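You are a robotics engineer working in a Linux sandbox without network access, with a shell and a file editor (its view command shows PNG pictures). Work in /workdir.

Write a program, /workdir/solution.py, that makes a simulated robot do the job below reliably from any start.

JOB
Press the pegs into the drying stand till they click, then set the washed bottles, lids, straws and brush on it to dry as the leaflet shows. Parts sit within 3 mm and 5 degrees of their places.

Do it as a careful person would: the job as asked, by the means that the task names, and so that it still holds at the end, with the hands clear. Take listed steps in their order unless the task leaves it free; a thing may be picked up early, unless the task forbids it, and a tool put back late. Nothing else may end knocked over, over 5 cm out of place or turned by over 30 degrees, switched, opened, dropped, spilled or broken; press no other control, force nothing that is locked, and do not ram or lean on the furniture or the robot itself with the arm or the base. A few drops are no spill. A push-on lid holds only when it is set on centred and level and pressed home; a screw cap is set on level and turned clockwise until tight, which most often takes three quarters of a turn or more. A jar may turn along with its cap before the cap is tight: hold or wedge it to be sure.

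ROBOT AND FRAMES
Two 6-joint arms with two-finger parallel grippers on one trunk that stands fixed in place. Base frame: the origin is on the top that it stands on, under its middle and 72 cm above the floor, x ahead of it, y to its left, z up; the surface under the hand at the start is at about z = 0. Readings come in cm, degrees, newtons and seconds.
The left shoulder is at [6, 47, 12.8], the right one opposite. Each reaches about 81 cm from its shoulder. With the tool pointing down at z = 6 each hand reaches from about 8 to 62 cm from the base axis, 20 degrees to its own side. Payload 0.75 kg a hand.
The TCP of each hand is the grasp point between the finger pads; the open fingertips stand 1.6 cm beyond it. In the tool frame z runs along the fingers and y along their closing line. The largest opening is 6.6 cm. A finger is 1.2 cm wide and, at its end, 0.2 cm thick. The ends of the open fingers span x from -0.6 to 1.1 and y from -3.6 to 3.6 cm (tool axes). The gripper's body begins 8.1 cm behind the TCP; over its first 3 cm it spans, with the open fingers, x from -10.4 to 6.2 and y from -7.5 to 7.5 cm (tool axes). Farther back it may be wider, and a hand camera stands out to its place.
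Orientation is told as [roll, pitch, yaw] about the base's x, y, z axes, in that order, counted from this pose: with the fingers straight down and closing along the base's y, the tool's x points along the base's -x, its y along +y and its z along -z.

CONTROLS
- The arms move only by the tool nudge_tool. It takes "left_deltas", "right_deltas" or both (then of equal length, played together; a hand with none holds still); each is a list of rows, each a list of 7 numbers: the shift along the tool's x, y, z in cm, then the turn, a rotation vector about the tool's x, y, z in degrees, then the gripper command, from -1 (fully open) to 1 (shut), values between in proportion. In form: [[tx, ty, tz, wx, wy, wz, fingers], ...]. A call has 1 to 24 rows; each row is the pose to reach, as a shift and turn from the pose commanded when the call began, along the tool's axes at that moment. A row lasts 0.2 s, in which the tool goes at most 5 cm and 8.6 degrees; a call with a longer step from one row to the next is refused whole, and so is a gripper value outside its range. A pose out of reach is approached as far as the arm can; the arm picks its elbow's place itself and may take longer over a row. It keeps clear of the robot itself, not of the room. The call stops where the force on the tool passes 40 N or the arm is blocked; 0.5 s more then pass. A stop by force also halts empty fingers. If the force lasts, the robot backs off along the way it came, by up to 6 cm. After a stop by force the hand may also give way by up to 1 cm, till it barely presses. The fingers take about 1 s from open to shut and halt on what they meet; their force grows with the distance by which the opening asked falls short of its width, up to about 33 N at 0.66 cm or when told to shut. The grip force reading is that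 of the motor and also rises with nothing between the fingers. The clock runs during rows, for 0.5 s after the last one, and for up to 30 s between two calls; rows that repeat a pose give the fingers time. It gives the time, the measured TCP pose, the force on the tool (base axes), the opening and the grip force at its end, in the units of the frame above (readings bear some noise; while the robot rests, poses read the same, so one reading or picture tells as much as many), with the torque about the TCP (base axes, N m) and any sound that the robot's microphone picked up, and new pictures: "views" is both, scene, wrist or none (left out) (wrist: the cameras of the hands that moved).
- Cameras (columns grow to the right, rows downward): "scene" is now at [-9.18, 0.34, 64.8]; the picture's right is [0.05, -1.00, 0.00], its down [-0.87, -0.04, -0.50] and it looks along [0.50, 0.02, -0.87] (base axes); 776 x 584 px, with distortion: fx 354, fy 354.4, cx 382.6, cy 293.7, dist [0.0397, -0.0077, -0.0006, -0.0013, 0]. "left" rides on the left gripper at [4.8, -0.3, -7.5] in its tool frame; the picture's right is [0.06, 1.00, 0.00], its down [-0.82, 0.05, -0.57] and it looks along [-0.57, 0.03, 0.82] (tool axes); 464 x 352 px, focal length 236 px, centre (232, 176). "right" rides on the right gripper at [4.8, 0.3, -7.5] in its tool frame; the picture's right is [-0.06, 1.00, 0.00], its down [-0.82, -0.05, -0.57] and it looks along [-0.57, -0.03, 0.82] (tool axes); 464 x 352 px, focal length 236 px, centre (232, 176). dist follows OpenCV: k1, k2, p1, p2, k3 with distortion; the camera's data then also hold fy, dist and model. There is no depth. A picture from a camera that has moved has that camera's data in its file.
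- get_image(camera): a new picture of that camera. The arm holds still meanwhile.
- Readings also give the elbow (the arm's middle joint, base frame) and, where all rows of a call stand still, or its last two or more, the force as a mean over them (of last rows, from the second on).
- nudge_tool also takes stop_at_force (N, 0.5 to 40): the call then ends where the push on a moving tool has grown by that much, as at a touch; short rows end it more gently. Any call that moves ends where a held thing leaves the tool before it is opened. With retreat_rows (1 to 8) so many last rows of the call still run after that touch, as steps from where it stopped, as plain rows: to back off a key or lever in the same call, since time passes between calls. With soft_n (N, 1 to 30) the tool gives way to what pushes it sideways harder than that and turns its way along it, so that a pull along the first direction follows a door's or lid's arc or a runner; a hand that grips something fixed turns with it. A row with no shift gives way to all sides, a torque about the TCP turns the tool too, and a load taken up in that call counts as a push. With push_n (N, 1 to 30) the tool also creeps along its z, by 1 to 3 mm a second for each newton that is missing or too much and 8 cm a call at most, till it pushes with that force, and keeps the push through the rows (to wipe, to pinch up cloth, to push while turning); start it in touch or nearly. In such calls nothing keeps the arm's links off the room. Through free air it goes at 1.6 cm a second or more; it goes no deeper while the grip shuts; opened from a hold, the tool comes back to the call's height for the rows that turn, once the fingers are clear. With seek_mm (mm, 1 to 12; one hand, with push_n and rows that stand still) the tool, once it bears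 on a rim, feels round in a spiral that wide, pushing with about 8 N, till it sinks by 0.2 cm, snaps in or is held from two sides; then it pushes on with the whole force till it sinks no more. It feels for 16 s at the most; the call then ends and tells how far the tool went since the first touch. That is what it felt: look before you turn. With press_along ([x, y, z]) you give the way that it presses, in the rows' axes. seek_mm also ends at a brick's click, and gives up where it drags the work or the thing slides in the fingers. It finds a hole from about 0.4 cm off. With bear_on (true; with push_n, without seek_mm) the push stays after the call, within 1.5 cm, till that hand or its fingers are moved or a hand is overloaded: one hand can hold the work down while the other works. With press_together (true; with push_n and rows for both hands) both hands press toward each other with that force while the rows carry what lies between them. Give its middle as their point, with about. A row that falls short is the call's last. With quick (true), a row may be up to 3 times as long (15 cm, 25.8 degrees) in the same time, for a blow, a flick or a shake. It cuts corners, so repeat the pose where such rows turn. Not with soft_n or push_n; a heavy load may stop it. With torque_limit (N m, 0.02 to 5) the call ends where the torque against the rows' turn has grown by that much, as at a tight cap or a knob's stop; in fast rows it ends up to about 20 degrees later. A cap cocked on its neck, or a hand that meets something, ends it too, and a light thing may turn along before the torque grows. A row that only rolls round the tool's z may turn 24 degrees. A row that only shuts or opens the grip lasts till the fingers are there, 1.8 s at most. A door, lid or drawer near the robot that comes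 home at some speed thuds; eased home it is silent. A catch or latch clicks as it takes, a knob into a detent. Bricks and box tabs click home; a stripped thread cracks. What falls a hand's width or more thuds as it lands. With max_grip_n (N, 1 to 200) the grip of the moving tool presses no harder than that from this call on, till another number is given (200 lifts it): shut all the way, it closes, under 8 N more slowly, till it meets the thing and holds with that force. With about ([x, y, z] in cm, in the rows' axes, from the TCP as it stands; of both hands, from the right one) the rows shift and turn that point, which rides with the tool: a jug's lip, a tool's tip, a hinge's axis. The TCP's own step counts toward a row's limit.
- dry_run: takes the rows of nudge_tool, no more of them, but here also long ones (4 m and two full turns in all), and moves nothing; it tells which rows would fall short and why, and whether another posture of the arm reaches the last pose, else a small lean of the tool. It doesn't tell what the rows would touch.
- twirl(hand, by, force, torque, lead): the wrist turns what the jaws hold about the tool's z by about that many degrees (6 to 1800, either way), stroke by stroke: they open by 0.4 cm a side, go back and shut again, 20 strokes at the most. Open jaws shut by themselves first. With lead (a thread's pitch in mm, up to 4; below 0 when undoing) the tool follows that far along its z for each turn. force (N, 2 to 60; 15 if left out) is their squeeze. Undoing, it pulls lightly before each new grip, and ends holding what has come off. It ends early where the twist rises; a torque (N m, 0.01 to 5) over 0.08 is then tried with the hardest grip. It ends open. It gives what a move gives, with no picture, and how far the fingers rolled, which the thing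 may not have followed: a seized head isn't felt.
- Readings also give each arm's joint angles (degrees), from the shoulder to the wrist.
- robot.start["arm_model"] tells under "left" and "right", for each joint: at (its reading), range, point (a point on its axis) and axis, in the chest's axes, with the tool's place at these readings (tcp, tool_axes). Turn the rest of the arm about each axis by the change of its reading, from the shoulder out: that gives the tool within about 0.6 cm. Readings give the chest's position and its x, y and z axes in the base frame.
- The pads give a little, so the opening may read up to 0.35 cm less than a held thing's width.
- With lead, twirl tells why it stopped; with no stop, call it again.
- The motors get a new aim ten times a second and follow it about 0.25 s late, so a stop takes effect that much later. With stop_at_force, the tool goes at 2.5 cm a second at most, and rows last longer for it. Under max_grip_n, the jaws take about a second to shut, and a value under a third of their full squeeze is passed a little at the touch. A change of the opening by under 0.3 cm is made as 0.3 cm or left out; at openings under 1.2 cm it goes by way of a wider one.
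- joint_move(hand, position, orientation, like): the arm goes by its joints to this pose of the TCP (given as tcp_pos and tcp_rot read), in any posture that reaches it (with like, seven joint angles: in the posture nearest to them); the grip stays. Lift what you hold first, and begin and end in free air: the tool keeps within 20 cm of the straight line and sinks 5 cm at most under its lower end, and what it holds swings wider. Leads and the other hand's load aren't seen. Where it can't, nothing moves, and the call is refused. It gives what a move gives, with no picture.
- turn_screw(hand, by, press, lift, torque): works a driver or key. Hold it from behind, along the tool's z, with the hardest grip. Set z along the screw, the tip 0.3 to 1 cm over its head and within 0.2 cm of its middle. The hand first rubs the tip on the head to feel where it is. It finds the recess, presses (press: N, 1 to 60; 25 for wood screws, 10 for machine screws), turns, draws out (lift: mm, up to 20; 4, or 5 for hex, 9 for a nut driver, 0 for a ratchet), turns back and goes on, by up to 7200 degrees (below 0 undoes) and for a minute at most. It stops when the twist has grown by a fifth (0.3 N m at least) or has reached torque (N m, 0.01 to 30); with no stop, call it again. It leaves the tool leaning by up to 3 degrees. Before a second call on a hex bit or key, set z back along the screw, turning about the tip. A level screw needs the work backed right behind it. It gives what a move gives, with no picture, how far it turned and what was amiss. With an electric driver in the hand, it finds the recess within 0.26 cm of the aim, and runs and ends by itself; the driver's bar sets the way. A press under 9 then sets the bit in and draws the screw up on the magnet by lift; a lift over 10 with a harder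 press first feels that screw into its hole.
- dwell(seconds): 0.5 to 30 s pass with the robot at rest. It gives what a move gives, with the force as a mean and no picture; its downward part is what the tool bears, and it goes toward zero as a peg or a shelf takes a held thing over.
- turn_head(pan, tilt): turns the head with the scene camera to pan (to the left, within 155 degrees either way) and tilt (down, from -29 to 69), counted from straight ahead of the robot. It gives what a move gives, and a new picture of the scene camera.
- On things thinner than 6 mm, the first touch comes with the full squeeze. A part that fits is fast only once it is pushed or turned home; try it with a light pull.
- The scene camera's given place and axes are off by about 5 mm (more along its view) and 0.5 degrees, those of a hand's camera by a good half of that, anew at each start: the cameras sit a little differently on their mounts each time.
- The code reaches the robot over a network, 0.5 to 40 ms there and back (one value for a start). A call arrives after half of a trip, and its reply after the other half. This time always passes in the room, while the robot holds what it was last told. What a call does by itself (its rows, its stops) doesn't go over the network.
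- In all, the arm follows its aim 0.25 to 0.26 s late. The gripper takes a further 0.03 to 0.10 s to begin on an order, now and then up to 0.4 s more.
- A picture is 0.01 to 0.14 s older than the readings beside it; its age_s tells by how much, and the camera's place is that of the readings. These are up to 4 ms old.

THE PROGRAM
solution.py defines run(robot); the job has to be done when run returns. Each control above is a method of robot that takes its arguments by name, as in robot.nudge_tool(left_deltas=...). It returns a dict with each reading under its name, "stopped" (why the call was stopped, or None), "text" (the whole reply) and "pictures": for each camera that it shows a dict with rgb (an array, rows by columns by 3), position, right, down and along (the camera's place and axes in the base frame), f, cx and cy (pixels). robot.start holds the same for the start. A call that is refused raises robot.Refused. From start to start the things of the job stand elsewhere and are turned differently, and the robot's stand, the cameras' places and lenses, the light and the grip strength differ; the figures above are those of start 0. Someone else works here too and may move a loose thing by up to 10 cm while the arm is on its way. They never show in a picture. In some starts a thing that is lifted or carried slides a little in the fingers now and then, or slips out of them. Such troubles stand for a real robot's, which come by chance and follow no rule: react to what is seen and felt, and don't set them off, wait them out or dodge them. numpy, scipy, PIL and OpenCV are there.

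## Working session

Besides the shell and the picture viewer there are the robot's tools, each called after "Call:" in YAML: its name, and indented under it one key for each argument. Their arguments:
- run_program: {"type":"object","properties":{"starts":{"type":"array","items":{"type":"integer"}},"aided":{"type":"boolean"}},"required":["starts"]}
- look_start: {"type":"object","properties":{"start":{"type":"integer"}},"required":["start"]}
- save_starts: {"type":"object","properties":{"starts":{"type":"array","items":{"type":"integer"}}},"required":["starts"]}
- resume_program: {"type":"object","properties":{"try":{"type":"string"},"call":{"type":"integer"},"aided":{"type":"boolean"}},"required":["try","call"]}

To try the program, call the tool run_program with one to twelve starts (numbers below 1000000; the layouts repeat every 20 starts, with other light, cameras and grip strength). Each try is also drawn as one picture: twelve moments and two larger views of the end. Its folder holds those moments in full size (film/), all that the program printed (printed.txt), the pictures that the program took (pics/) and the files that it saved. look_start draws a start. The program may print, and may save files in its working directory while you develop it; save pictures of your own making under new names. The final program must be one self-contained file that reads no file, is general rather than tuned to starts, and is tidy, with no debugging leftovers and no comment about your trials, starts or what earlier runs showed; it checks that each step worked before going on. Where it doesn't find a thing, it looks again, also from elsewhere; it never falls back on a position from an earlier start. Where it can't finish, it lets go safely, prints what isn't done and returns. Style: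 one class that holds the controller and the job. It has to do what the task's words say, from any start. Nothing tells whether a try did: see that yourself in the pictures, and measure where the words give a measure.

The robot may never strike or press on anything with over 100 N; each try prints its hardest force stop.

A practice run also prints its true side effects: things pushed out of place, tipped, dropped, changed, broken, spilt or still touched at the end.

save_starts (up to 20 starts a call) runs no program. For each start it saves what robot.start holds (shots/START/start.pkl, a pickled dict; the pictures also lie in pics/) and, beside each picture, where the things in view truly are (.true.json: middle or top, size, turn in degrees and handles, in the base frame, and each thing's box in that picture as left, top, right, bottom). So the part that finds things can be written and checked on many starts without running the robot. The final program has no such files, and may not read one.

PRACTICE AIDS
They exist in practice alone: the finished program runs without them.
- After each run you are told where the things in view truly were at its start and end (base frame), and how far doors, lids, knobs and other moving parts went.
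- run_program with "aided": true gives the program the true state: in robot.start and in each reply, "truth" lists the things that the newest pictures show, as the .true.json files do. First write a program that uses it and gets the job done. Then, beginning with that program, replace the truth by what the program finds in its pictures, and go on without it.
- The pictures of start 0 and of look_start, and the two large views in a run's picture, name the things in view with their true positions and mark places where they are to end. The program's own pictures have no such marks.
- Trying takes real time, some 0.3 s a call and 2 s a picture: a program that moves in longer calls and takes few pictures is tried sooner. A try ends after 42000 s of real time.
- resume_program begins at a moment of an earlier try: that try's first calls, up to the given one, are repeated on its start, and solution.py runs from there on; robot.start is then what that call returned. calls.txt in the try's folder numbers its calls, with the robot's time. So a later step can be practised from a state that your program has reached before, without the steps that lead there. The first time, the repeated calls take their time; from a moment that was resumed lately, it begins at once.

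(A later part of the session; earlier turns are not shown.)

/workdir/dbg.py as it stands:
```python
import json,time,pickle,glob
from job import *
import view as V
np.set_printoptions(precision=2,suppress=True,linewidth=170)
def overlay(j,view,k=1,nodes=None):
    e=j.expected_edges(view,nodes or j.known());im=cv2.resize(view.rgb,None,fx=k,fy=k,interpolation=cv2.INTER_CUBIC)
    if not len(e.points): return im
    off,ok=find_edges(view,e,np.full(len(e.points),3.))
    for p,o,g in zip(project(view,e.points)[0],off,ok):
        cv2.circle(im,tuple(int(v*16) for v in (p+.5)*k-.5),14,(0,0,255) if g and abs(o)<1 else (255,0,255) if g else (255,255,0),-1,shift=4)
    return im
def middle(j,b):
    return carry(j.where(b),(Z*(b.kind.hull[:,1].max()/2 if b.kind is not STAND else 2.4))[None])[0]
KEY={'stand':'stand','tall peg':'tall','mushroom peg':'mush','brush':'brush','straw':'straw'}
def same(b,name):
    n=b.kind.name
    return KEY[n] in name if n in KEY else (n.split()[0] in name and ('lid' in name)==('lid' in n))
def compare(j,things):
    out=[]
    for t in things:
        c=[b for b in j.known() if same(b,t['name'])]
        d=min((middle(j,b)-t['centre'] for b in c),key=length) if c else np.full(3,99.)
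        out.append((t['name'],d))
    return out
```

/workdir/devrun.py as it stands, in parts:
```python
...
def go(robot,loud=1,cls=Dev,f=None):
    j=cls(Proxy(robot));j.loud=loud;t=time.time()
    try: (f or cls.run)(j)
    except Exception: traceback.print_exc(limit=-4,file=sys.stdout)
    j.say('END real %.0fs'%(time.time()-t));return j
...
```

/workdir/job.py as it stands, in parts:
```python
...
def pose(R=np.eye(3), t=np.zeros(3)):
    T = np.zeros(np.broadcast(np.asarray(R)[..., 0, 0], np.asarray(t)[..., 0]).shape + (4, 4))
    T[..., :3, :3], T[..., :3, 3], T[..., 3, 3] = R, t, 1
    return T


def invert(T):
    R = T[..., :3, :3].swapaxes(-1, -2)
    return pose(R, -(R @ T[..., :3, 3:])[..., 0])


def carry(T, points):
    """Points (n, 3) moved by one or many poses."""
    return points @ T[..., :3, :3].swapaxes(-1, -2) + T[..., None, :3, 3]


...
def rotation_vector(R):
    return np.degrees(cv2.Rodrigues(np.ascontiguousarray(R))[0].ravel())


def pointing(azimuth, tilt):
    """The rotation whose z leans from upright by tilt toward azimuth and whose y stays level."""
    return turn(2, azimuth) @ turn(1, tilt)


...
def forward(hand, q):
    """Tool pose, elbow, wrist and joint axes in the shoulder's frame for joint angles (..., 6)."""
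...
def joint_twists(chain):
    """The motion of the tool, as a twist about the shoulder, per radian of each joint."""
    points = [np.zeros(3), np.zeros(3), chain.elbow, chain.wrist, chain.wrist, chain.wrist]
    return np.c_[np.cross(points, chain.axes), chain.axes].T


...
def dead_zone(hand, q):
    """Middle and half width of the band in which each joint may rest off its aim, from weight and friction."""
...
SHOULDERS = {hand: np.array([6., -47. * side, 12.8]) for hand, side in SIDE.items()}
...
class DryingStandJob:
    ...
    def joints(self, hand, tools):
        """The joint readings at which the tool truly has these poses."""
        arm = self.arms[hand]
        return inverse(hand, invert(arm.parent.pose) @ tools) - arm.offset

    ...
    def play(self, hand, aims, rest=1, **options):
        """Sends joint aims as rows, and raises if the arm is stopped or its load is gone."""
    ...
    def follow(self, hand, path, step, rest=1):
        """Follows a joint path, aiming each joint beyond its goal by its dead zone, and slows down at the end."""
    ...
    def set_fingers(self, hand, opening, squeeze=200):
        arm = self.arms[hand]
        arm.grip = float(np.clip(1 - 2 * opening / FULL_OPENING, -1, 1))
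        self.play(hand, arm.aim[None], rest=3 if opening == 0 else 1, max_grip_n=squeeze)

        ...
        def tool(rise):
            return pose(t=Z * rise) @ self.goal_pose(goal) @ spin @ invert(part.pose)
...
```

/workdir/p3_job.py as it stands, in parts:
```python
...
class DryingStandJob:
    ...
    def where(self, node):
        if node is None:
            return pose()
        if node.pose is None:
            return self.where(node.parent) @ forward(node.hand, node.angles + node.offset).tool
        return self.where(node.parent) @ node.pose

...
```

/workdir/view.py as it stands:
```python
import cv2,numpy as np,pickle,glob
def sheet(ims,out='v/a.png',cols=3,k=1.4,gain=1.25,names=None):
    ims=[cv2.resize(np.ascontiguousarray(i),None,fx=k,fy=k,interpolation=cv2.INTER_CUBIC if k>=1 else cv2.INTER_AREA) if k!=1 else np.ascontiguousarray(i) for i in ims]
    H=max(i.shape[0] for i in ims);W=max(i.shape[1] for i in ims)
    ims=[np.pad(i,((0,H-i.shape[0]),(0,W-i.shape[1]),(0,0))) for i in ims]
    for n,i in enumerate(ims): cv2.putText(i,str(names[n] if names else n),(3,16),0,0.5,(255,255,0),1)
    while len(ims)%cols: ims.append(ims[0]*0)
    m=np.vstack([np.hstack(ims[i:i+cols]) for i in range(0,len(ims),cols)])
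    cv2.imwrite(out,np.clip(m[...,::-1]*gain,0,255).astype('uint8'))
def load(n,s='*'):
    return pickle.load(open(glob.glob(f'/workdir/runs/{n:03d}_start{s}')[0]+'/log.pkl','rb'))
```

```bash
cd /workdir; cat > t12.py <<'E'
import pickle,numpy as np,matplotlib
E
python3 -c "import matplotlib" ; python3 - <<'E'
import pickle,numpy as np
np.set_printoptions(precision=2,suppress=True,linewidth=170,sign=' ')
L=pickle.load(open('/workdir/runs/010_start0/log.pkl','rb'))
P=L[0][1]
for t,aim,q,ja,f,c in L[:67]: print(t,'%6.2f'%(aim-P)[0],q-P,' e',q-aim,f)
E
```

```text
far   0.00 [-0.07  1.16  0.28  0.1  -0.08  0.13]  e [-0.07  1.16  0.28  0.1  -0.08  0.13] [3.4, 4.6, -0.6]
rest   0.00 [-0.06  1.14  0.2   0.13 -0.    0.08]  e [-0.06  1.14  0.2   0.13 -0.    0.08] [2.6, 4.7, -0.8]
stair   0.00 [-0.06  1.1   0.16  0.22 -0.03 -0.01]  e [-0.06  1.1   0.16  0.22 -0.03 -0.01] [2.1, 4.0, -0.8]
stair   0.12 [ 0.07  1.09  0.51 -0.19 -0.09  0.53]  e [-0.06  0.96  0.39 -0.31 -0.22  0.4 ] [4.0, 9.5, 1.9]
stair   0.25 [ 0.24  1.15  0.41 -0.2   0.22  0.57]  e [-0.01  0.9   0.16 -0.45 -0.03  0.32] [2.6, 4.1, -1.1]
stair   0.38 [ 0.37  1.05  0.64 -0.15  0.1   0.84]  e [-0.    0.68  0.26 -0.52 -0.28  0.47] [3.6, 6.7, 0.8]
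stair   0.50 [ 0.44  1.02  0.7   0.42  0.65  0.76]  e [-0.06  0.52  0.2  -0.08  0.15  0.26] [0.7, 0.7, -1.7]
stair   0.62 [ 0.61  1.04  0.64  0.4   0.7   0.86]  e [-0.02  0.41  0.01 -0.22  0.07  0.23] [3.0, 4.5, 1.3]
stair   0.75 [ 0.64  1.01  0.91  0.57  0.66  1.16]  e [-0.11  0.26  0.16 -0.18 -0.09  0.41] [0.4, 2.1, -1.5]
stair   0.88 [ 0.79  1.01  0.87  0.67  0.73  1.2 ]  e [-0.09  0.13 -0.01 -0.2  -0.14  0.33] [2.3, 3.0, 0.9]
stair   1.00 [ 0.94  1.07  0.8   0.73  1.1   1.3 ]  e [-0.06  0.07 -0.2  -0.27  0.1   0.3 ] [2.3, 3.4, 0.8]
stair   1.12 [ 1.12  1.06  0.98  0.74  1.06  1.45]  e [-0.01 -0.07 -0.15 -0.39 -0.07  0.32] [2.4, 3.1, 1.4]
stair   1.25 [ 1.33  1.01  1.24  0.78  1.39  1.59]  e [ 0.08 -0.24 -0.01 -0.47  0.14  0.34] [0.7, 4.0, 3.0]
stair   1.38 [ 1.39  1.02  1.41  0.9   1.33  1.76]  e [ 0.01 -0.36  0.04 -0.47 -0.05  0.38] [1.4, 2.9, 2.0]
stair   1.50 [ 1.63  1.06  1.35  1.01  1.63  1.74]  e [ 0.13 -0.44 -0.15 -0.49  0.13  0.24] [1.0, 2.4, 3.2]
stair   1.62 [ 1.67  1.08  1.43  1.24  1.76  1.81]  e [ 0.04 -0.55 -0.2  -0.39  0.14  0.19] [-0.1, -1.0, -0.3]
stair   1.75 [ 1.76  1.04  1.71  1.48  1.91  1.86]  e [ 0.01 -0.71 -0.04 -0.27  0.16  0.11] [0.0, -2.0, 0.4]
stair   1.88 [ 1.94  1.11  1.78  1.53  1.99  2.27]  e [ 0.06 -0.77 -0.09 -0.35  0.11  0.4 ] [1.9, 1.4, 2.0]
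stair   2.00 [ 1.99  1.28  2.13  1.76  2.34  2.26]  e [-0.01 -0.72  0.13 -0.24  0.34  0.26] [-3.6, -8.5, -1.3]
stair   2.00 [ 2.    1.32  2.05  1.77  2.38  2.24]  e [ 0.   -0.68  0.05 -0.23  0.38  0.24] [-3.1, -8.0, -2.0]
stair   1.88 [ 2.03  1.38  2.    1.67  2.06  2.22]  e [ 0.15 -0.5   0.12 -0.2   0.19  0.34] [0.6, 1.4, 1.9]
stair   1.75 [ 2.02  1.29  1.96  1.73  2.02  1.68]  e [ 0.27 -0.46  0.21 -0.02  0.27 -0.07] [-3.3, -6.6, -3.6]
stair   1.62 [ 1.89  1.38  1.74  1.84  1.98  1.62]  e [ 0.27 -0.24  0.12  0.21  0.36 -0.01] [-1.2, 0.4, 0.2]
stair   1.50 [ 1.86  1.38  1.76  1.31  1.81  1.67]  e [ 0.36 -0.12  0.26 -0.19  0.31  0.17] [0.4, 1.7, 0.8]
stair   1.38 [ 1.73  1.43  1.34  1.4   1.94  1.4 ]  e [ 0.35  0.06 -0.03  0.02  0.57  0.02] [-1.9, -4.8, -2.7]
stair   1.25 [ 1.51  1.44  1.26  1.04  1.52  1.47]  e [ 0.26  0.19  0.01 -0.21  0.27  0.22] [1.0, 4.9, 1.7]
stair   1.12 [ 1.45  1.38  1.31  1.1   1.48  1.19]  e [ 0.33  0.25  0.19 -0.02  0.36  0.06] [-3.4, -5.4, -4.0]
stair   1.00 [ 1.36  1.41  1.21  0.92  1.44  1.3 ]  e [ 0.36  0.41  0.21 -0.08  0.44  0.3 ] [0.2, 1.6, -0.5]
stair   0.88 [ 1.19  1.37  1.16  1.02  1.4   1.08]  e [ 0.32  0.5   0.28  0.15  0.52  0.2 ] [-1.1, -2.2, -2.3]
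stair   0.75 [ 0.98  1.31  0.74  0.82  1.37  0.65]  e [ 0.23  0.56 -0.01  0.07  0.62 -0.1 ] [1.5, 4.8, 0.3]
stair   0.62 [ 0.84  1.32  0.65  0.75  0.87  0.72]  e [ 0.22  0.69  0.03  0.12  0.24  0.1 ] [1.3, 5.2, 0.8]
stair   0.50 [ 0.74  1.32  0.66  0.62  0.87  0.65]  e [ 0.24  0.82  0.16  0.12  0.37  0.15] [-0.5, -2.4, -3.0]
stair   0.38 [ 0.67  1.32  0.58  0.21  0.6   0.71]  e [ 0.3   0.94  0.2  -0.17  0.23  0.34] [1.8, 7.3, 1.0]
stair   0.25 [ 0.47  1.26  0.59  0.32  0.5   0.5 ]  e [ 0.22  1.01  0.34  0.07  0.25  0.25] [-0.8, 0.3, -2.9]
stair   0.12 [ 0.46  1.28  0.5   0.09  0.59  0.48]  e [ 0.33  1.16  0.37 -0.04  0.46  0.35] [-1.2, -0.5, -3.0]
stair   0.00 [ 0.31  1.18  0.05 -0.16  0.48  0.14]  e [ 0.31  1.18  0.05 -0.16  0.48  0.14] [1.5, 2.3, -1.7]
stair  -0.12 [ 0.19  1.2  -0.21 -0.11  0.55 -0.11]  e [ 0.31  1.32 -0.09  0.01  0.68  0.01] [1.2, 3.3, -0.8]
stair  -0.25 [ 0.05  1.17 -0.27 -0.28  0.31 -0.19]  e [ 0.3   1.42 -0.02 -0.03  0.56  0.06] [2.0, 6.4, 0.0]
stair  -0.38 [-0.02  0.89 -0.18 -0.59 -0.06 -0.05]  e [ 0.35  1.26  0.2  -0.22  0.31  0.33] [3.4, 8.6, 1.2]
stair  -0.50 [-0.27  0.8  -0.19 -0.43 -0.15 -0.35]  e [ 0.23  1.3   0.31  0.07  0.35  0.15] [-0.1, -0.9, -3.6]
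stair  -0.62 [-0.36  0.74 -0.44 -0.46 -0.13 -0.4 ]  e [ 0.27  1.37  0.18  0.17  0.5   0.23] [1.4, 3.3, -1.7]
stair  -0.75 [-0.49  0.52 -0.32 -0.68 -0.48 -0.48]  e [ 0.26  1.27  0.43  0.07  0.27  0.27] [2.1, 7.1, -0.1]
stair  -0.88 [-0.57  0.4  -0.43 -0.8  -0.58 -0.63]  e [ 0.3   1.27  0.44  0.07  0.29  0.25] [2.5, 6.4, -0.7]
stair  -1.00 [-0.77  0.33 -0.42 -0.84 -0.7  -0.58]  e [ 0.23  1.33  0.58  0.16  0.3   0.42] [1.1, 3.5, -2.4]
stair  -1.12 [-0.93 -0.15 -0.55 -0.97 -1.14 -0.93]  e [ 0.19  0.97  0.58  0.15 -0.02  0.19] [-0.6, -0.9, -4.0]
stair  -1.25 [-0.99 -0.13 -0.76 -0.96 -1.08 -1.1 ]  e [ 0.26  1.12  0.49  0.29  0.17  0.15] [1.0, 0.0, -3.1]
stair  -1.38 [-1.15 -0.1  -1.36 -1.05 -0.95 -1.46]  e [ 0.23  1.28  0.01  0.32  0.42 -0.09] [3.9, 6.0, 0.6]
stair  -1.50 [-1.29 -0.2  -1.25 -1.19 -1.09 -1.62]  e [ 0.21  1.3   0.25  0.31  0.41 -0.12] [-0.2, 1.1, -2.6]
stair  -1.62 [-1.31 -0.19 -1.39 -1.71 -1.36 -1.51]  e [ 0.32  1.43  0.23 -0.08  0.27  0.12] [2.3, 4.4, -0.2]
stair  -1.75 [-1.61 -0.28 -1.46 -1.58 -1.55 -1.68]  e [ 0.14  1.47  0.29  0.17  0.2   0.07] [1.6, 2.3, -1.4]
stair  -1.88 [-1.68 -0.57 -1.56 -1.63 -1.56 -1.9 ]  e [ 0.2   1.31  0.31  0.24  0.32 -0.02] [2.7, 4.8, -0.4]
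stair  -2.00 [-1.71 -0.79 -1.69 -2.2  -1.92 -1.75]  e [ 0.29  1.21  0.31 -0.2   0.08  0.25] [2.3, 6.1, 0.6]
stair  -2.12 [-1.84 -0.81 -1.76 -2.14 -1.87 -1.86]  e [ 0.28  1.31  0.36 -0.01  0.25  0.26] [1.9, 5.5, -0.4]
stair  -2.25 [-1.97 -0.98 -1.88 -2.03 -1.97 -2.31]  e [ 0.28  1.27  0.37  0.22  0.28 -0.06] [1.9, 5.9, -0.4]
stair  -2.38 [-2.26 -1.12 -1.89 -1.91 -2.16 -2.47]  e [ 0.11  1.26  0.48  0.47  0.21 -0.1 ] [0.6, 3.7, -2.2]
stair  -2.50 [-2.24 -1.24 -1.84 -2.58 -2.24 -2.34]  e [ 0.26  1.26  0.66 -0.08  0.26  0.16] [0.3, 2.3, -1.8]
stair  -2.50 [-2.24 -1.25 -1.96 -2.52 -2.17 -2.38]  e [ 0.26  1.25  0.54 -0.02  0.33  0.12] [0.8, 2.4, -1.8]
stair  -2.25 [-2.19 -1.29 -1.98 -2.58 -2.32 -2.09]  e [ 0.06  0.96  0.27 -0.33 -0.07  0.16] [4.6, 6.5, 0.8]
stair  -2.00 [-1.99 -1.31 -1.9  -2.19 -2.03 -2.02]  e [ 0.01  0.69  0.1  -0.19 -0.03 -0.02] [2.9, 6.5, 1.7]
stair  -1.75 [-1.76 -1.31 -1.55 -2.11 -1.85 -1.72]  e [-0.01  0.44  0.2  -0.36 -0.1   0.03] [3.1, 6.0, 1.8]
stair  -1.50 [-1.5  -1.32 -1.09 -1.82 -1.55 -1.29]  e [-0.    0.18  0.41 -0.32 -0.05  0.21] [1.0, 2.0, 0.0]
stair  -1.25 [-1.23 -1.31 -0.82 -1.79 -1.52 -0.76]  e [ 0.02 -0.06  0.43 -0.54 -0.27  0.49] [2.9, 5.2, 2.7]
stair  -1.00 [-1.06 -1.37 -0.63 -1.3  -1.27 -0.69]  e [-0.06 -0.37  0.37 -0.3  -0.27  0.31] [2.1, 4.2, 0.8]
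stair  -0.75 [-0.76 -1.32 -0.45 -1.03 -0.78 -0.47]  e [-0.01 -0.57  0.3  -0.28 -0.03  0.28] [-0.7, -1.7, 0.3]
stair  -0.50 [-0.46 -1.25 -0.58 -0.79 -0.26 -0.43]  e [ 0.04 -0.75 -0.08 -0.29  0.24  0.07] [-0.6, -1.8, 1.1]
stair  -0.25 [-0.19 -1.37  0.32 -0.84 -0.51  0.26]  e [ 0.06 -1.12  0.57 -0.59 -0.26  0.51] [0.7, 1.7, 3.1]
stair   0.00 [-0.   -0.91  0.17 -0.2   0.23  0.19]  e [-0.   -0.91  0.17 -0.2   0.23  0.19] [-1.8, -3.6, -0.6]Traceback (most recent call last):
  File "<string>", line 1, in <module>
    import matplotlib
ModuleNotFoundError: No module named 'matplotlib'
```

```bash
cd /workdir && python3 - <<'E'
from dbg import *
np.set_printoptions(precision=2,suppress=True,linewidth=190,sign=' ')
L=pickle.load(open('/workdir/runs/010_start0/log.pkl','rb'))
prev=None
for t,aim,q,ja,f,c in L[66:117]:
    if prev is not None:
        A=forward('right',aim).tool;Q=forward('right',q).tool
        print(t,'d',aim-prev[0],'e',q-aim,'ja-q',np.delete(ja,2)-q,'%.1f'%ja[2],'c',(Q-A)[:3,3],rotation_vector(Q[:3,:3]@A[:3,:3].T))
    prev=aim,q
E
```

```text
rand d [ 0.1   0.25  0.1  -0.39  0.27  0.13] e [-0.01 -0.83  0.06  0.13  0.18  0.04] ja-q [ 0.01 -0.02  0.04 -0.04 -0.05 -0.07] 0.0 c [-0.09 -0.21  0.76] [ 0.66 -0.13 -0.15]
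rest d [ 0.  0.  0.  0.  0.  0.] e [ 0.   -0.82  0.09  0.1   0.18  0.02] ja-q [-0.01 -0.03  0.01 -0.01 -0.05 -0.06] 0.0 c [-0.1  -0.21  0.73] [ 0.6  -0.14 -0.12]
rand d [ 1.64  0.85  0.78  0.48  1.37 -2.34] e [-0.08 -1.16  0.35 -0.14 -0.56  0.4 ] ja-q [ 0.04  0.06 -0.13  0.06  0.12 -0.09] 0.0 c [-0.01 -0.14  1.05] [ 1.37 -0.49  0.02]
rand d [-1.91 -1.58 -0.28 -0.05 -1.93  1.43] e [ 0.31  0.5   0.41 -0.03  0.22  0.18] ja-q [-0.05 -0.01 -0.01 -0.01 -0.03 -0.1 ] 0.0 c [-0.26  0.11 -0.83] [-0.87  0.46  0.05]
rand d [ 0.17  0.4  -0.21  0.26 -0.52  0.22] e [ 0.16  0.09  0.53 -0.19  0.63  0.12] ja-q [-0.06 -0.01 -0.02  0.08 -0.02 -0.16] 0.0 c [-0.14 -0.22 -0.53] [-1.    0.31 -0.33]
rand d [-0.18 -0.34 -0.17 -0.08  2.93 -0.55] e [ 0.22  0.43  0.63 -0.18 -0.33  0.28] ja-q [-0.04 -0.01 -0.05  0.06  0.01 -0.07] 0.0 c [-0.17  0.16 -0.81] [-0.61  0.24  0.24]
rest d [ 0.  0.  0.  0.  0.  0.] e [ 0.24  0.47  0.49 -0.19 -0.17  0.31] ja-q [-0.06 -0.05  0.1   0.07 -0.14 -0.1 ] 0.0 c [-0.17  0.16 -0.77] [-0.61  0.24  0.14]
rand d [ 6.3   2.36  1.78 -1.76 -7.06  1.61] e [ 0.08 -0.74 -0.07 -0.27  0.28  0.25] ja-q [-0.01 -0.    0.08  0.01 -0.03 -0.05] 0.0 c [-0.04 -0.16  0.84] [ 0.65 -0.36 -0.24]
rand d [-5.8  -5.62 -4.04  1.33  2.11 -0.8 ] e [ 0.36  1.26  0.61 -0.22  0.07  0.16] ja-q [ 0.01  0.03  0.04  0.04 -0.04 -0.06] 0.0 c [-0.17  0.41 -1.74] [-1.74  0.63  0.21]
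rand d [-0.29  3.18  2.64  1.11  3.16 -0.52] e [ 0.33 -0.97 -0.03 -0.32 -0.18  0.36] ja-q [ 0.03 -0.02 -0.06  0.03  0.06 -0.15] 0.0 c [-0.3   0.04  1.11] [ 1.17 -0.65  0.21]
rand d [ 0.18  0.36 -0.33 -1.21 -0.05  0.81] e [ 0.18 -0.88  0.33  0.12  0.23 -0.18] ja-q [ 0.    0.04  0.01  0.11 -0.   -0.11] 0.0 c [-0.28 -0.19  0.62] [ 0.27 -0.1   0.14]
rest d [ 0.  0.  0.  0.  0.  0.] e [ 0.17 -0.83  0.22  0.14  0.27 -0.22] ja-q [ 0.01 -0.02  0.01 -0.02 -0.04 -0.07] 0.0 c [-0.27 -0.17  0.63] [ 0.27 -0.1   0.14]
rand d [-0.53  0.2   0.01 -0.66 -1.38  0.21] e [ 0.36 -0.87  0.17  0.17  0.64  0.07] ja-q [-0.05 -0.08  0.06  0.11 -0.03 -0.07] 0.0 c [-0.44 -0.17  0.66] [ 0.32  0.09 -0.1 ]
rand d [-0.15  0.18  0.49 -0.67  1.36  1.03] e [ 0.29 -1.02  0.25  0.04 -0.31  0.12] ja-q [-0.03 -0.02 -0.01  0.    0.06 -0.04] 0.0 c [-0.37  0.04  0.91] [ 1.02 -0.34  0.43]
rand d [-1.97  2.02  0.    4.34 -1.29 -5.67] e [ 0.37 -0.89  0.13 -0.24  0.46  0.57] ja-q [-0.04 -0.07  0.11  0.05 -0.12 -0.02] 0.0 c [-0.35 -0.09  0.81] [ 0.63 -0.26 -0.29]
rand d [ 2.4  -2.39 -0.53 -2.63  0.55  4.09] e [ 0.14  1.33  0.73 -0.05  0.04 -0.13] ja-q [-0.01  0.01 -0.06  0.09  0.05 -0.11] 0.0 c [-0.08  0.13 -1.89] [-2.02  0.77  0.19]
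rest d [ 0.  0.  0.  0.  0.  0.] e [ 0.11  1.32  0.6   0.02  0.1  -0.19] ja-q [ 0.02  0.01  0.06  0.02 -0.01 -0.06] 0.0 c [-0.06  0.13 -1.82] [-1.95  0.78  0.17]
rand d [ 0.24 -0.06 -0.23  0.08  0.63  0.62] e [-0.01  1.3   0.82 -0.06 -0.36 -0.05] ja-q [ 0.01 -0.   -0.02  0.03  0.02 -0.02] 0.0 c [ 0.05  0.15 -1.86] [-1.74  0.68  0.25]
rand d [ 0.57 -0.09 -0.78  3.03 -6.89 -0.68] e [ 0.09  1.29  0.8  -0.58  0.37  0.6 ] ja-q [ 0.04 -0.   -0.02  0.11  0.08 -0.09] 0.0 c [ 0.08 -0.02 -1.94] [-2.01  0.65 -0.51]
rand d [-2.19  0.62  0.13 -2.3   6.63  1.09] e [ 0.25  0.69  0.42  0.22 -0.07 -0.03] ja-q [-0.02 -0.02 -0.07  0.02 -0.01 -0.04] 0.0 c [-0.24  0.23 -1.04] [-0.88  0.64  0.31]
rand d [ 1.79 -0.22  0.39 -1.32  0.65 -0.7 ] e [-0.02  0.85  0.2  -0.16 -0.27  0.58] ja-q [-0.04  0.04 -0.04  0.02  0.04 -0.04] 0.0 c [ 0.1   0.17 -0.96] [-0.43  0.35 -0.22]
rest d [ 0.  0.  0.  0.  0.  0.] e [-0.    0.83  0.22 -0.17 -0.25  0.59] ja-q [ 0.03  0.06 -0.05  0.03  0.02 -0.06] 0.0 c [ 0.08  0.17 -0.95] [-0.43  0.35 -0.22]
rand d [-0.32 -0.17  0.52  0.46 -0.52 -0.18] e [ 0.27  0.92  0.41 -0.42 -0.26  0.68] ja-q [-0.01  0.04 -0.07  0.11  0.06 -0.07] 0.0 c [-0.12  0.28 -1.13] [-0.72  0.26  0.  ]
rand d [ 0.1  -0.25 -0.06  0.45 -0.46 -0.53] e [ 0.16  1.23  0.3  -0.25  0.3   0.53] ja-q [-0.   -0.02  0.1  -0.01 -0.05  0.01] 0.0 c [-0.03  0.13 -1.49] [-1.34  0.63 -0.37]
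rand d [ 2.41 -0.69 -1.45  0.13 -0.38  0.23] e [ 0.05  1.36  0.79 -0.33  0.17  0.4 ] ja-q [-0.    0.04 -0.14  0.04  0.07 -0.09] 0.0 c [ 0.07  0.07 -1.96] [-1.96  0.66 -0.31]
rand d [-2.9   1.53  0.85 -0.31  0.66 -0.34] e [ 0.26 -0.1  -0.23  0.07  0.24 -0.03] ja-q [-0.01 -0.03  0.04  0.05 -0.06 -0.12] 0.0 c [-0.23  0.12  0.22] [ 0.14 -0.    0.13]
rest d [ 0.  0.  0.  0.  0.  0.] e [ 0.24 -0.15 -0.05 -0.08  0.11  0.03] ja-q [ 0.01  0.02 -0.04  0.1   0.07 -0.08] 0.0 c [-0.2   0.09  0.19] [ 0.09 -0.11  0.15]
rand d [-2.5  -0.51 -2.97 -3.56  4.55  0.69] e [ 0.41  0.39  0.45  0.05  0.26  0.12] ja-q [-0.06 -0.01 -0.08  0.03 -0.04 -0.16] 0.0 c [-0.35  0.19 -0.77] [-0.81  0.54  0.16]
rand d [ 2.84  0.13  3.25  3.21 -4.24  0.24] e [-0.02  0.25  0.49 -0.25  0.01  0.24] ja-q [-0.06 -0.    0.04  0.01 -0.04 -0.13] 0.0 c [ 0.04 -0.1  -0.56] [-0.61  0.15 -0.19]
rand d [ 2.52 -1.92 -3.04 -2.63 -1.3   4.8 ] e [ 0.01  1.22  0.81  0.06  0.37  0.05] ja-q [-0.01  0.05 -0.05  0.14  0.01 -0.13] 0.0 c [ 0.06  0.08 -1.94] [-2.07  0.93 -0.27]
rand d [-3.68  1.93  1.03  2.7   2.07 -5.12] e [ 0.39 -0.69  0.44 -0.42 -0.47  0.84] ja-q [-0.01  0.03  0.    0.02  0.07 -0.11] 0.0 c [-0.34  0.12  0.55] [ 0.99 -0.41  0.14]
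rest d [ 0.  0.  0.  0.  0.  0.] e [ 0.3  -0.63  0.48 -0.19 -0.39  0.46] ja-q [-0.02 -0.03  0.05 -0.01 -0.01  0.08] 0.0 c [-0.31  0.07  0.4 ] [ 0.65 -0.25  0.26]
rand d [ 1.24  0.05  2.34  0.59 -0.84  0.06] e [ 0.03 -0.78  0.06 -0.43  0.05  0.5 ] ja-q [-0.    0.07 -0.16  0.14  0.08 -0.12] 0.0 c [-0.01 -0.19  0.84] [ 0.8  -0.53 -0.32]
rand d [-0.2  -0.28 -0.09 -0.62  0.11 -1.49] e [ 0.23 -0.39  0.11 -0.18  0.11  0.75] ja-q [-0.   -0.04  0.08  0.11 -0.09 -0.08] 0.0 c [-0.2  -0.01  0.35] [ 0.64 -0.04 -0.33]
rand d [-1.6  -3.45  1.8   3.98  1.31  2.15] e [ 0.33  1.24  0.23 -0.65 -0.45  0.55] ja-q [-0.01  0.08 -0.05  0.    0.07 -0.03] 0.0 c [-0.03  0.46 -1.24] [-0.92  0.03  0.22]
rand d [ 0.79  6.39 -1.03 -5.09 -2.26 -0.4 ] e [-0.19 -0.82  0.75  0.02  0.1   0.53] ja-q [ 0.02 -0.05 -0.03  0.12 -0.02 -0.12] 0.0 c [ 0.02 -0.43  0.31] [ 0.38  0.14 -0.61]
rest d [ 0.  0.  0.  0.  0.  0.] e [-0.17 -0.74  0.58  0.05  0.18  0.48] ja-q [-0.   -0.03  0.14  0.09 -0.1  -0.07] 0.0 c [ 0.02 -0.39  0.33] [ 0.38  0.14 -0.61]
rand d [ 1.1  -3.33  0.35  2.1  -1.93 -0.05] e [-0.1   1.57  0.18  0.11  0.43  0.16] ja-q [ 0.03 -0.01 -0.    0.03 -0.02 -0.1 ] 0.0 c [ 0.16  0.04 -1.85] [-1.76  0.98 -0.47]
rand d [-0.65  0.79 -1.18 -0.8   2.39  0.51] e [ 0.17  0.65  0.86  0.14 -0.43 -0.02] ja-q [ 0.02  0.02 -0.01 -0.    0.05 -0.03] 0.0 c [-0.21  0.17 -1.25] [-1.02  0.61  0.45]
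rand d [-2.71  0.79 -2.07 -0.24 -3.48  5.05] e [ 0.21 -0.14  0.76 -0.13  0.34  0.12] ja-q [-0.02  0.02 -0.04  0.1   0.06 -0.12] 0.0 c [-0.25 -0.15 -0.45] [-0.76  0.32 -0.08]
rand d [ 2.23 -1.41  2.52 -0.58  3.56 -6.17] e [-0.11  1.14  0.46 -0.04 -0.4   0.51] ja-q [-0.02  0.06 -0.07  0.09  0.04 -0.05] 0.0 c [ 0.16  0.15 -1.44] [-0.82  0.65 -0.18]
rest d [ 0.  0.  0.  0.  0.  0.] e [-0.08  1.13  0.44 -0.1  -0.27  0.56] ja-q [-0.05 -0.04  0.06  0.05 -0.09 -0.09] 0.0 c [ 0.14  0.13 -1.43] [-0.88  0.64 -0.26]
rand d [-2.54 -1.02 -1.12 -0.35  0.41 -0.32] e [ 0.29  1.07  1.12 -0.21 -0.24  0.62] ja-q [ 0.02  0.04  0.    0.01 -0.03 -0.04] 0.0 c [-0.19  0.24 -1.84] [-1.42  0.88  0.06]
rand d [ 4.26  0.99  0.48  0.34 -0.7  -0.39] e [-0.06  0.04  0.54 -0.1   0.29  0.13] ja-q [ 0.01 -0.02  0.1   0.07 -0.06 -0.07] 0.0 c [ 0.03 -0.24 -0.45] [-0.68  0.26 -0.34]
rand d [-1.9  -0.42  0.5   1.07  0.13 -0.75] e [ 0.31  0.47  0.12 -0.4   0.16  0.38] ja-q [ 0.03 -0.02  0.03  0.   -0.06 -0.06] 0.0 c [-0.16  0.16 -0.52] [-0.54  0.04 -0.04]
rand d [ 1.27  0.82 -0.78 -0.17  0.19  1.68] e [-0.02 -0.38  0.54 -0.25  0.08 -0.06] ja-q [-0.01  0.01 -0.02  0.12 -0.07 -0.1 ] 0.0 c [-0.01 -0.24  0.04] [-0.35 -0.15 -0.04]
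rest d [ 0.  0.  0.  0.  0.  0.] e [-0.03 -0.43  0.57 -0.18  0.   -0.11] ja-q [ 0.01  0.06 -0.05  0.05  0.11 -0.05] 0.0 c [-0.02 -0.23  0.07] [-0.28 -0.14  0.04]
rand d [-0.18 -0.02 -0.06  0.31  0.03 -0.12] e [ 0.17 -0.4   0.58 -0.17  0.06  0.08] ja-q [-0.02  0.04 -0.1   0.13  0.03 -0.12] 0.0 c [-0.2  -0.12  0.02] [-0.23 -0.04  0.08]
rand d [ 0.67 -0.42  0.81 -0.88  0.12  0.71] e [-0.04 -0.    0.11 -0.35 -0.11  0.18] ja-q [ 0.02  0.06 -0.04  0.09  0.07 -0.03] 0.0 c [ 0.09 -0.04  0.  ] [-0.03 -0.26 -0.08]
rand d [-0.42  0.21 -0.59  0.36  0.19 -0.31] e [ 0.2  -0.13  0.56 -0.22 -0.22  0.41] ja-q [-0.01 -0.03  0.1  -0.   -0.01 -0.04] 0.0 c [-0.19  0.03 -0.19] [-0.03  0.02  0.08]
```

```bash
cd /workdir && cat > solution.py <<'E'
import sys; sys.path.insert(0,'/workdir')
import devrun
from devrun import *
def f(j):
    log=[]
    h='right';a=j.arms[h]
    def rec(tag,r): log.append((tag,a.aim.copy(),a.angles.copy(),r[h+'_ft_torque'],r[h+'_wrist_force'],r['clock']))
    j.set_fingers(h,0)
    for az,lean,p in ((10,40,[48,-8]),(50,40,[48,-8]),(100,35,[47,-4])):
        R=pointing(az,-lean)@TOOL_DOWN
        T=lambda z:pose(R,[*p,z])
        j.follow(h,j.joints(h,T(22))[None],2.5);j.follow(h,j.joints(h,T(6))[None],2.5)
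        for z in np.arange(5,-4,-.5):
            g=j.joints(h,T(z));j.follow(h,g[None],1,rest=2);rec('down',j.reading)
            if j.where(a)[2,3]>z+.9: break
        q0=a.angles.copy();tip=carry(j.where(a),np.array([[.3,0,1.6]]))[0]
        lever=carry(invert(a.parent.pose),tip[None])[0]
        tq=np.r_[-Z,np.cross(lever,-Z)]@joint_twists(forward(h,q0))/100
        mid,half=dead_zone(h,q0)
        print(q0,tip,tq)
        for F in (0,3,6,9,12,15,18,21,24,18,12,6,0):
            try: r=j.play(h,(q0-mid+np.degrees(tq*F/STIFFNESS)+np.sign(tq)*half*(F>0))[None],rest=3)
            except RuntimeError as e: print(e);break
            rec('F%d'%F,r)
        j.follow(h,j.joints(h,T(8))[None],2.5)
    pickle.dump(log,open('log.pkl','wb'))
def run(robot): devrun.go(robot,0,f=f)
E
```

```text
(no output)
```

Call:
run_program:
  starts: [0]

```text
start 0: the program ran to its end; ended at 80 s after 52 calls; force stops 0; side effects: none; picture: runs/011_start0/film.png
truly, at the start (base frame, cm): drying stand base middle [24.2, 2.9, 2.4], turned -98.0 degrees; teal open bottle middle [39.7, 25.5, 7.4], turned -1.0 degrees; teal bottle lid middle [32.0, 33.9, 2.1], turned -1.0 degrees; thick straw middle [20.2, 34.0, 1.8], turned -1.0 degrees; orange open bottle middle [40.0, 41.9, 7.4], turned -1.0 degrees; orange bottle lid middle [31.9, 25.7, 2.1], turned -1.0 degrees; thick straw middle [23.4, 34.0, 1.8], turned -1.0 degrees; red open bottle middle [39.8, 33.7, 7.4], turned -1.0 degrees; red bottle lid middle [32.2, 42.1, 2.1], turned -1.0 degrees; thick straw middle [26.6, 33.9, 1.8], turned -1.0 degrees; small brush middle [21.5, -31.6, 2.5], turned 86.0 degrees; tall peg middle [38.2, -25.1, 6.6], turned -3.0 degrees; mushroom peg middle [29.7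, -24.7, 3.7], turned -3.0 degrees; tall peg middle [37.8, -32.6, 6.6], turned -3.0 degrees; mushroom peg middle [29.3, -32.1, 3.7], turned -3.0 degrees; tall peg middle [37.4, -40.1, 6.6], turned -3.0 degrees
truly, at the end (base frame, cm): drying stand base middle [24.2, 2.9, 2.4], turned -98.0 degrees; teal open bottle middle [39.7, 25.5, 7.4], turned -1.0 degrees; teal bottle lid middle [32.0, 33.9, 2.1], turned -1.0 degrees; thick straw middle [20.2, 34.0, 1.8], turned -1.0 degrees; orange open bottle middle [40.0, 41.9, 7.4], turned -1.0 degrees; orange bottle lid middle [31.9, 25.7, 2.1], turned -1.0 degrees; thick straw middle [23.4, 34.0, 1.8], turned -1.0 degrees; red open bottle middle [39.8, 33.7, 7.4], turned -1.0 degrees; red bottle lid middle [32.2, 42.1, 2.1], turned -1.0 degrees; thick straw middle [26.6, 33.9, 1.8], turned -1.0 degrees; small brush middle [21.5, -31.6, 2.5], turned 86.0 degrees; tall peg middle [38.2, -25.1, 6.6], turned -3.0 degrees; mushroom peg middle [29.7, -24.7, 3.7], turned -3.0 degrees; tall peg middle [37.8, -32.6, 6.6], turned -3.0 degrees; mushroom peg middle [29.3, -32.1, 3.7], turned -3.0 degrees; tall peg middle [37.4, -40.1, 6.6], turned -3.0 degrees
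[ 51.25  30.56  87.48 -44.77  36.55  72.51] [49.06 -7.57  5.1 ] [ 0.    0.58  0.37  0.08  0.05 -0.  ]
[ 40.85  26.67  94.66  19.74  18.35 -25.81] [48.67 -7.12  5.03] [ 0.    0.58  0.4  -0.02  0.13  0.  ]
[ 36.42  42.1   64.55  36.33  60.49 -78.98] [47.02 -3.19  4.75] [ 0.    0.59  0.34 -0.1   0.03  0.  ]
[52 80s] END real 51s
```

```bash
cd /workdir && python3 - <<'E'
from dbg import *
np.set_printoptions(precision=2,suppress=True,linewidth=190,sign=' ')
L=pickle.load(open('/workdir/runs/011_start0/log.pkl','rb'))
for i,(t,aim,q,M,F,c) in enumerate(L):
    if t=='down' and L[i+2][0]=='down': continue
    ch=forward('right',q);p=ch.tool[:3,3]
    tau=-np.r_[F,np.cross(p,F)+100*np.array(M)]@joint_twists(ch)/100
    print(t,'aim-q',aim-q,'tau',tau,F,carry(ch.tool,np.array([[.3,0,1.6]]))[0]+SHOULDERS['right'])
E
```

```text
down aim-q [-0.05  0.92  0.06 -0.17  0.25  0.13] tau [-0.28  1.44  1.3   0.19  0.25 -0.02] [0.7, 1.6, 2.6] [49.06 -7.57  5.1 ]
F0 aim-q [-0.02 -1.4  -0.3  -0.36 -0.11  0.33] tau [ 0.08 -1.93 -0.54 -0.13  0.19 -0.  ] [2.2, 1.9, -3.6] [49.03 -7.51  5.33]
F3 aim-q [ 0.02  0.12  0.02 -0.27  0.19  0.13] tau [-0.52  0.31  1.12  0.19  0.52  0.04] [2.0, 3.3, 0.3] [48.68 -7.72  4.9 ]
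F6 aim-q [ 0.01  0.48 -0.19 -0.1   0.39  0.11] tau [-0.49  0.62  1.23  0.16  0.59  0.01] [1.7, 2.8, 0.7] [48.3  -7.87  4.41]
F9 aim-q [ 0.05  0.73  0.04  0.12  0.03  0.21] tau [ 0.2   0.69  0.64  0.2   0.22  0.05] [0.9, 0.1, 1.0] [48.06 -8.08  4.06]
F12 aim-q [ 0.05  0.87  0.05 -0.21  0.33  0.06] tau [ 0.72  1.15  0.56  0.29 -0.03  0.06] [0.6, -1.5, 2.0] [47.64 -8.11  3.45]
F15 aim-q [ 0.09  0.89  0.1  -0.63  0.25  0.42] tau [ 0.03  1.18  0.22  0.1  -0.13  0.03] [-1.4, -1.6, 2.3] [47.2  -8.28  2.71]
F18 aim-q [ 0.04  0.81  0.27 -0.42  0.2   0.31] tau [ 0.03  1.28  1.21  0.26  0.31  0.03] [1.2, 1.1, 2.1] [46.84 -8.38  2.05]
F21 aim-q [ 0.06  0.76  0.39 -0.2  -0.16  0.39] tau [ 0.12  1.27  0.9   0.22  0.22  0.03] [0.5, 0.0, 2.1] [46.48 -8.67  1.35]
F24 aim-q [ 0.09  0.73  0.44 -0.66 -0.01  0.46] tau [-0.65  0.65  0.36 -0.07  0.19 -0.01] [-1.1, 0.5, 1.1] [46.   -8.75  0.63]
F18 aim-q [ 0.03 -0.06 -0.06 -0.72 -0.44  0.01] tau [-0.07 -0.85 -1.41 -0.34 -0.62 -0.06] [-2.6, -2.1, -0.8] [46.5  -8.87  0.92]
F12 aim-q [ 0.02 -0.76 -0.3  -0.63 -0.26  0.14] tau [ 0.16 -1.21 -1.19 -0.26 -0.42 -0.06] [-1.1, -1.2, -1.8] [47.2  -8.66  1.54]
F6 aim-q [ 0.05 -1.33 -0.29 -0.12  0.02  0.19] tau [-0.17 -1.28  0.28 -0.05  0.42 -0.03] [2.9, 3.4, -2.7] [48.08 -8.31  2.52]
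F0 aim-q [ 0.01 -1.36 -0.19 -0.17 -0.14 -0.17] tau [ 0.07 -1.25  0.23  0.02  0.35  0.01] [3.2, 3.0, -2.4] [49.13 -7.5   5.47]
down aim-q [ 0.18  0.87  0.   -1.24 -0.08  1.28] tau [ 0.6   1.16  0.74 -0.01  0.22 -0.03] [0.7, -0.8, 2.2] [48.67 -7.12  5.03]
F0 aim-q [-0.03 -1.13 -0.47 -1.26  0.08  0.91] tau [ 0.2  -2.2  -1.1   0.11 -0.19  0.02] [1.2, 0.7, -4.1] [48.61 -6.95  5.47]
F3 aim-q [ 0.02  0.33  0.06 -1.78 -0.12  1.7 ] tau [-0.11 -0.1   0.24 -0.06  0.19 -0.03] [0.6, 0.9, -0.5] [48.24 -7.15  5.09]
F6 aim-q [-0.02  0.69  0.08 -0.84  0.    0.73] tau [ 0.29  0.67  0.46 -0.05  0.24 -0.05] [0.2, -0.4, 1.0] [48.03 -7.4   4.73]
F9 aim-q [ 0.01  0.81  0.24 -0.22 -0.24 -0.09] tau [ 0.41  0.75  0.23 -0.01  0.16 -0.04] [-0.5, -1.3, 1.2] [47.78 -7.7   4.16]
F12 aim-q [ 0.    0.81  0.44 -0.85 -0.29  0.53] tau [ 0.16  0.76  0.54 -0.05  0.27 -0.03] [0.1, -0.2, 1.1] [47.48 -7.8   3.59]
F15 aim-q [-0.01  0.87  0.18 -1.38 -0.01  1.12] tau [-0.04  1.29  1.08 -0.06  0.44 -0.01] [0.4, 0.6, 2.0] [47.07 -8.05  2.86]
F18 aim-q [ 0.04  0.95  0.03 -1.46  0.21  1.08] tau [ 0.05  1.35  1.04 -0.07  0.44 -0.02] [0.3, 0.3, 2.1] [46.77 -8.37  2.2 ]
F21 aim-q [ 0.07  0.86  0.2  -1.09  0.03  0.92] tau [ 0.15  0.94  0.85 -0.05  0.42 -0.03] [0.6, 0.4, 1.3] [46.48 -8.67  1.48]
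F24 aim-q [ 0.05  0.86  0.09 -0.76  0.16  0.55] tau [-0.23  1.32  0.9  -0.15  0.35 -0.06] [-0.4, 0.4, 2.1] [46.12 -9.02  0.74]
F18 aim-q [ 0.07  0.07 -0.47 -0.95 -0.3   0.86] tau [-0.41 -0.01 -0.99  0.03 -0.66  0.04] [-2.9, -1.9, 0.9] [46.31 -8.82  0.9 ]
F12 aim-q [ 0.05 -0.69 -0.2  -0.77 -0.62  0.73] tau [ 0.14 -1.56 -1.59  0.19 -0.63  0.09] [-1.2, -1.7, -2.3] [46.93 -8.3   1.63]
F6 aim-q [ 0.08 -1.35 -0.56 -0.99 -0.19  0.76] tau [-0.2  -1.61 -0.75  0.05 -0.28  0.03] [0.8, 1.1, -2.8] [47.5  -7.94  2.23]
F0 aim-q [ 0.08 -1.29 -0.47 -1.25 -0.42  1.29] tau [-0.27 -1.57 -1.08 -0.03 -0.46 -0.05] [-0.2, 0.4, -2.5] [48.53 -7.09  5.21]
down aim-q [ 0.2   0.47  0.16 -0.3  -0.5  -0.01] tau [-0.42 -0.62 -2.36  0.41 -1.61 -0.03] [-7.4, -6.4, -0.2] [47.02 -3.19  4.75]
F0 aim-q [ 0.04 -1.64 -0.38 -0.3  -0.23  0.07] tau [-0.24 -2.07 -0.97  0.17  0.15 -0.03] [0.3, 1.1, -3.8] [46.96 -3.15  5.  ]
F3 aim-q [ 0.07 -0.09  0.32 -0.65 -0.13  0.44] tau [ 0.48  0.45  1.22 -0.2   0.85 -0.03] [3.7, 2.7, 0.3] [47.05 -3.62  4.68]
F6 aim-q [ 0.1   0.4  -0.4  -0.78  0.1   0.56] tau [ 0.12  1.43  1.6  -0.42  0.58 -0.04] [3.0, 2.6, 2.3] [46.96 -4.31  3.92]
F9 aim-q [ 0.09  0.72 -0.14 -0.52 -0.18  0.35] tau [-0.28  0.81  0.52 -0.3  -0.06 -0.03] [0.2, 0.7, 1.6] [47.06 -4.9   3.49]
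F12 aim-q [ 0.13  0.86  0.02 -0.75  0.    0.45] tau [-0.03  1.14  0.9  -0.3   0.27 -0.05] [0.7, 0.9, 1.8] [47.23 -5.38  2.95]
F15 aim-q [ 0.07  0.77 -0.02 -0.41 -0.05  0.32] tau [ 0.51  1.24  1.15 -0.11  0.39 -0.  ] [2.2, 0.8, 2.0] [47.23 -6.07  1.98]
F18 aim-q [ 0.1   0.68  0.22 -0.54 -0.17  0.36] tau [ 0.13  1.13  0.35 -0.13 -0.09 -0.02] [-1.1, -1.2, 2.0] [47.31 -6.64  1.26]
F21 aim-q [ 0.11  0.6   0.52 -0.65 -0.38  0.26] tau [-0.42  1.86  0.46 -0.28 -0.33  0.01] [-2.7, -1.4, 3.5] [47.38 -7.2   0.58]
F24 aim-q [-0.23  1.19  0.53 -1.46  0.17  0.17] tau [-0.45  7.35  5.71 -1.24  1.51 -0.03] [4.9, 5.7, 11.8] [47.37 -7.21  0.55]
F18 aim-q [-0.03  0.38  0.09 -0.04 -0.24  0.19] tau [-0.73 -0.57 -1.86  0.18 -1.27  0.02] [-6.0, -3.9, 0.1] [47.16 -6.77  0.81]
F12 aim-q [-0.04 -0.41 -0.16 -0.19 -0.31  0.08] tau [-0.52 -1.08 -1.63  0.23 -1.02  0.01] [-3.6, -2.5, -0.9] [46.82 -5.65  1.47]
F6 aim-q [ 0.01 -1.14 -0.06 -0.32 -0.54  0.09] tau [-0.24 -1.99 -1.63  0.43 -0.6   0.04] [-1.6, -1.3, -2.9] [46.65 -4.51  2.46]
F0 aim-q [ 0.05 -1.83  0.07 -0.16 -0.72 -0.05] tau [ 0.02 -2.25 -1.25  0.42 -0.07  0.01] [0.3, 0.2, -3.8] [46.96 -3.14  5.03]
```

```bash
cd /workdir && cat > solution.py <<'E'
import sys; sys.path.insert(0,'/workdir')
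import devrun
from devrun import *
def f(j):
    log=[]
    h='right';a=j.arms[h]
    def rec(tag,r): log.append((tag,a.aim.copy(),a.angles.copy(),r[h+'_ft_torque'],r[h+'_wrist_force'],r['clock']))
    j.set_fingers(h,0)
    for az,lean,p in ((10,40,[48,-8]),(45,30,[42,-12]),(100,35,[47,-4])):
        R=pointing(az,-lean)@TOOL_DOWN
        T=lambda z:pose(R,[*p,z])
        j.follow(h,j.joints(h,T(22))[None],2.5);j.follow(h,j.joints(h,T(6))[None],2.5)
        for z in np.r_[4,3,np.arange(2.6,-5,-.15)]:
            try: r=j.play(h,j.joints(h,T(z))[None],rest=2)
            except RuntimeError as e: print(e);break
            rec('down',r)
            if r[h+'_wrist_force'][2]>29: break
        for z in z+np.arange(.3,4,.3):
            try: r=j.play(h,j.joints(h,T(z))[None],rest=2)
            except RuntimeError as e: print(e);break
            rec('up',r)
        j.follow(h,j.joints(h,T(8))[None],2.5)
    pickle.dump(log,open('log.pkl','wb'))
def run(robot): devrun.go(robot,0,f=f)
E
```

```text
(no output)
```

Call:
run_program:
  starts: [0]

```text
start 0: the program ran to its end; ended at 141 s after 114 calls; force stops 1, the hardest at 41 N; side effects: none; picture: runs/012_start0/film.png
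truly, at the start (base frame, cm): drying stand base middle [24.2, 2.9, 2.4], turned -98.0 degrees; teal open bottle middle [39.7, 25.5, 7.4], turned -1.0 degrees; teal bottle lid middle [32.0, 33.9, 2.1], turned -1.0 degrees; thick straw middle [20.2, 34.0, 1.8], turned -1.0 degrees; orange open bottle middle [40.0, 41.9, 7.4], turned -1.0 degrees; orange bottle lid middle [31.9, 25.7, 2.1], turned -1.0 degrees; thick straw middle [23.4, 34.0, 1.8], turned -1.0 degrees; red open bottle middle [39.8, 33.7, 7.4], turned -1.0 degrees; red bottle lid middle [32.2, 42.1, 2.1], turned -1.0 degrees; thick straw middle [26.6, 33.9, 1.8], turned -1.0 degrees; small brush middle [21.5, -31.6, 2.5], turned 86.0 degrees; tall peg middle [38.2, -25.1, 6.6], turned -3.0 degrees; mushroom peg middle [29.7, -24.7, 3.7], turned -3.0 degrees; tall peg middle [37.8, -32.6, 6.6], turned -3.0 degrees; mushroom peg middle [29.3, -32.1, 3.7], turned -3.0 degrees; tall peg middle [37.4, -40.1, 6.6], turned -3.0 degrees
truly, at the end (base frame, cm): drying stand base middle [24.2, 2.9, 2.4], turned -98.0 degrees; teal open bottle middle [39.7, 25.5, 7.4], turned -1.0 degrees; teal bottle lid middle [32.0, 33.9, 2.1], turned -1.0 degrees; thick straw middle [20.2, 34.0, 1.8], turned -1.0 degrees; orange open bottle middle [40.0, 41.9, 7.4], turned -1.0 degrees; orange bottle lid middle [31.9, 25.7, 2.1], turned -1.0 degrees; thick straw middle [23.4, 34.0, 1.8], turned -1.0 degrees; red open bottle middle [39.8, 33.7, 7.4], turned -1.0 degrees; red bottle lid middle [32.2, 42.1, 2.1], turned -1.0 degrees; thick straw middle [26.6, 33.9, 1.8], turned -1.0 degrees; small brush middle [21.5, -31.6, 2.5], turned 86.0 degrees; tall peg middle [38.2, -25.1, 6.6], turned -3.0 degrees; mushroom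 peg middle [29.7, -24.7, 3.7], turned -3.0 degrees; tall peg middle [37.8, -32.6, 6.6], turned -3.0 degrees; mushroom peg middle [29.3, -32.1, 3.7], turned -3.0 degrees; tall peg middle [37.4, -40.1, 6.6], turned -3.0 degrees
   [42] TEXT ['stopped in row 1 (right hand): the force on the tool passed its limit at 41 N (the readings are from after the stop); the commanded pose is now the measured one']
stopped in row 1 (right hand): the force on the tool passed its limit at 41 N (the readings are from after the stop); the commanded pose is now the measured one
[114 141s] END real 94s
```

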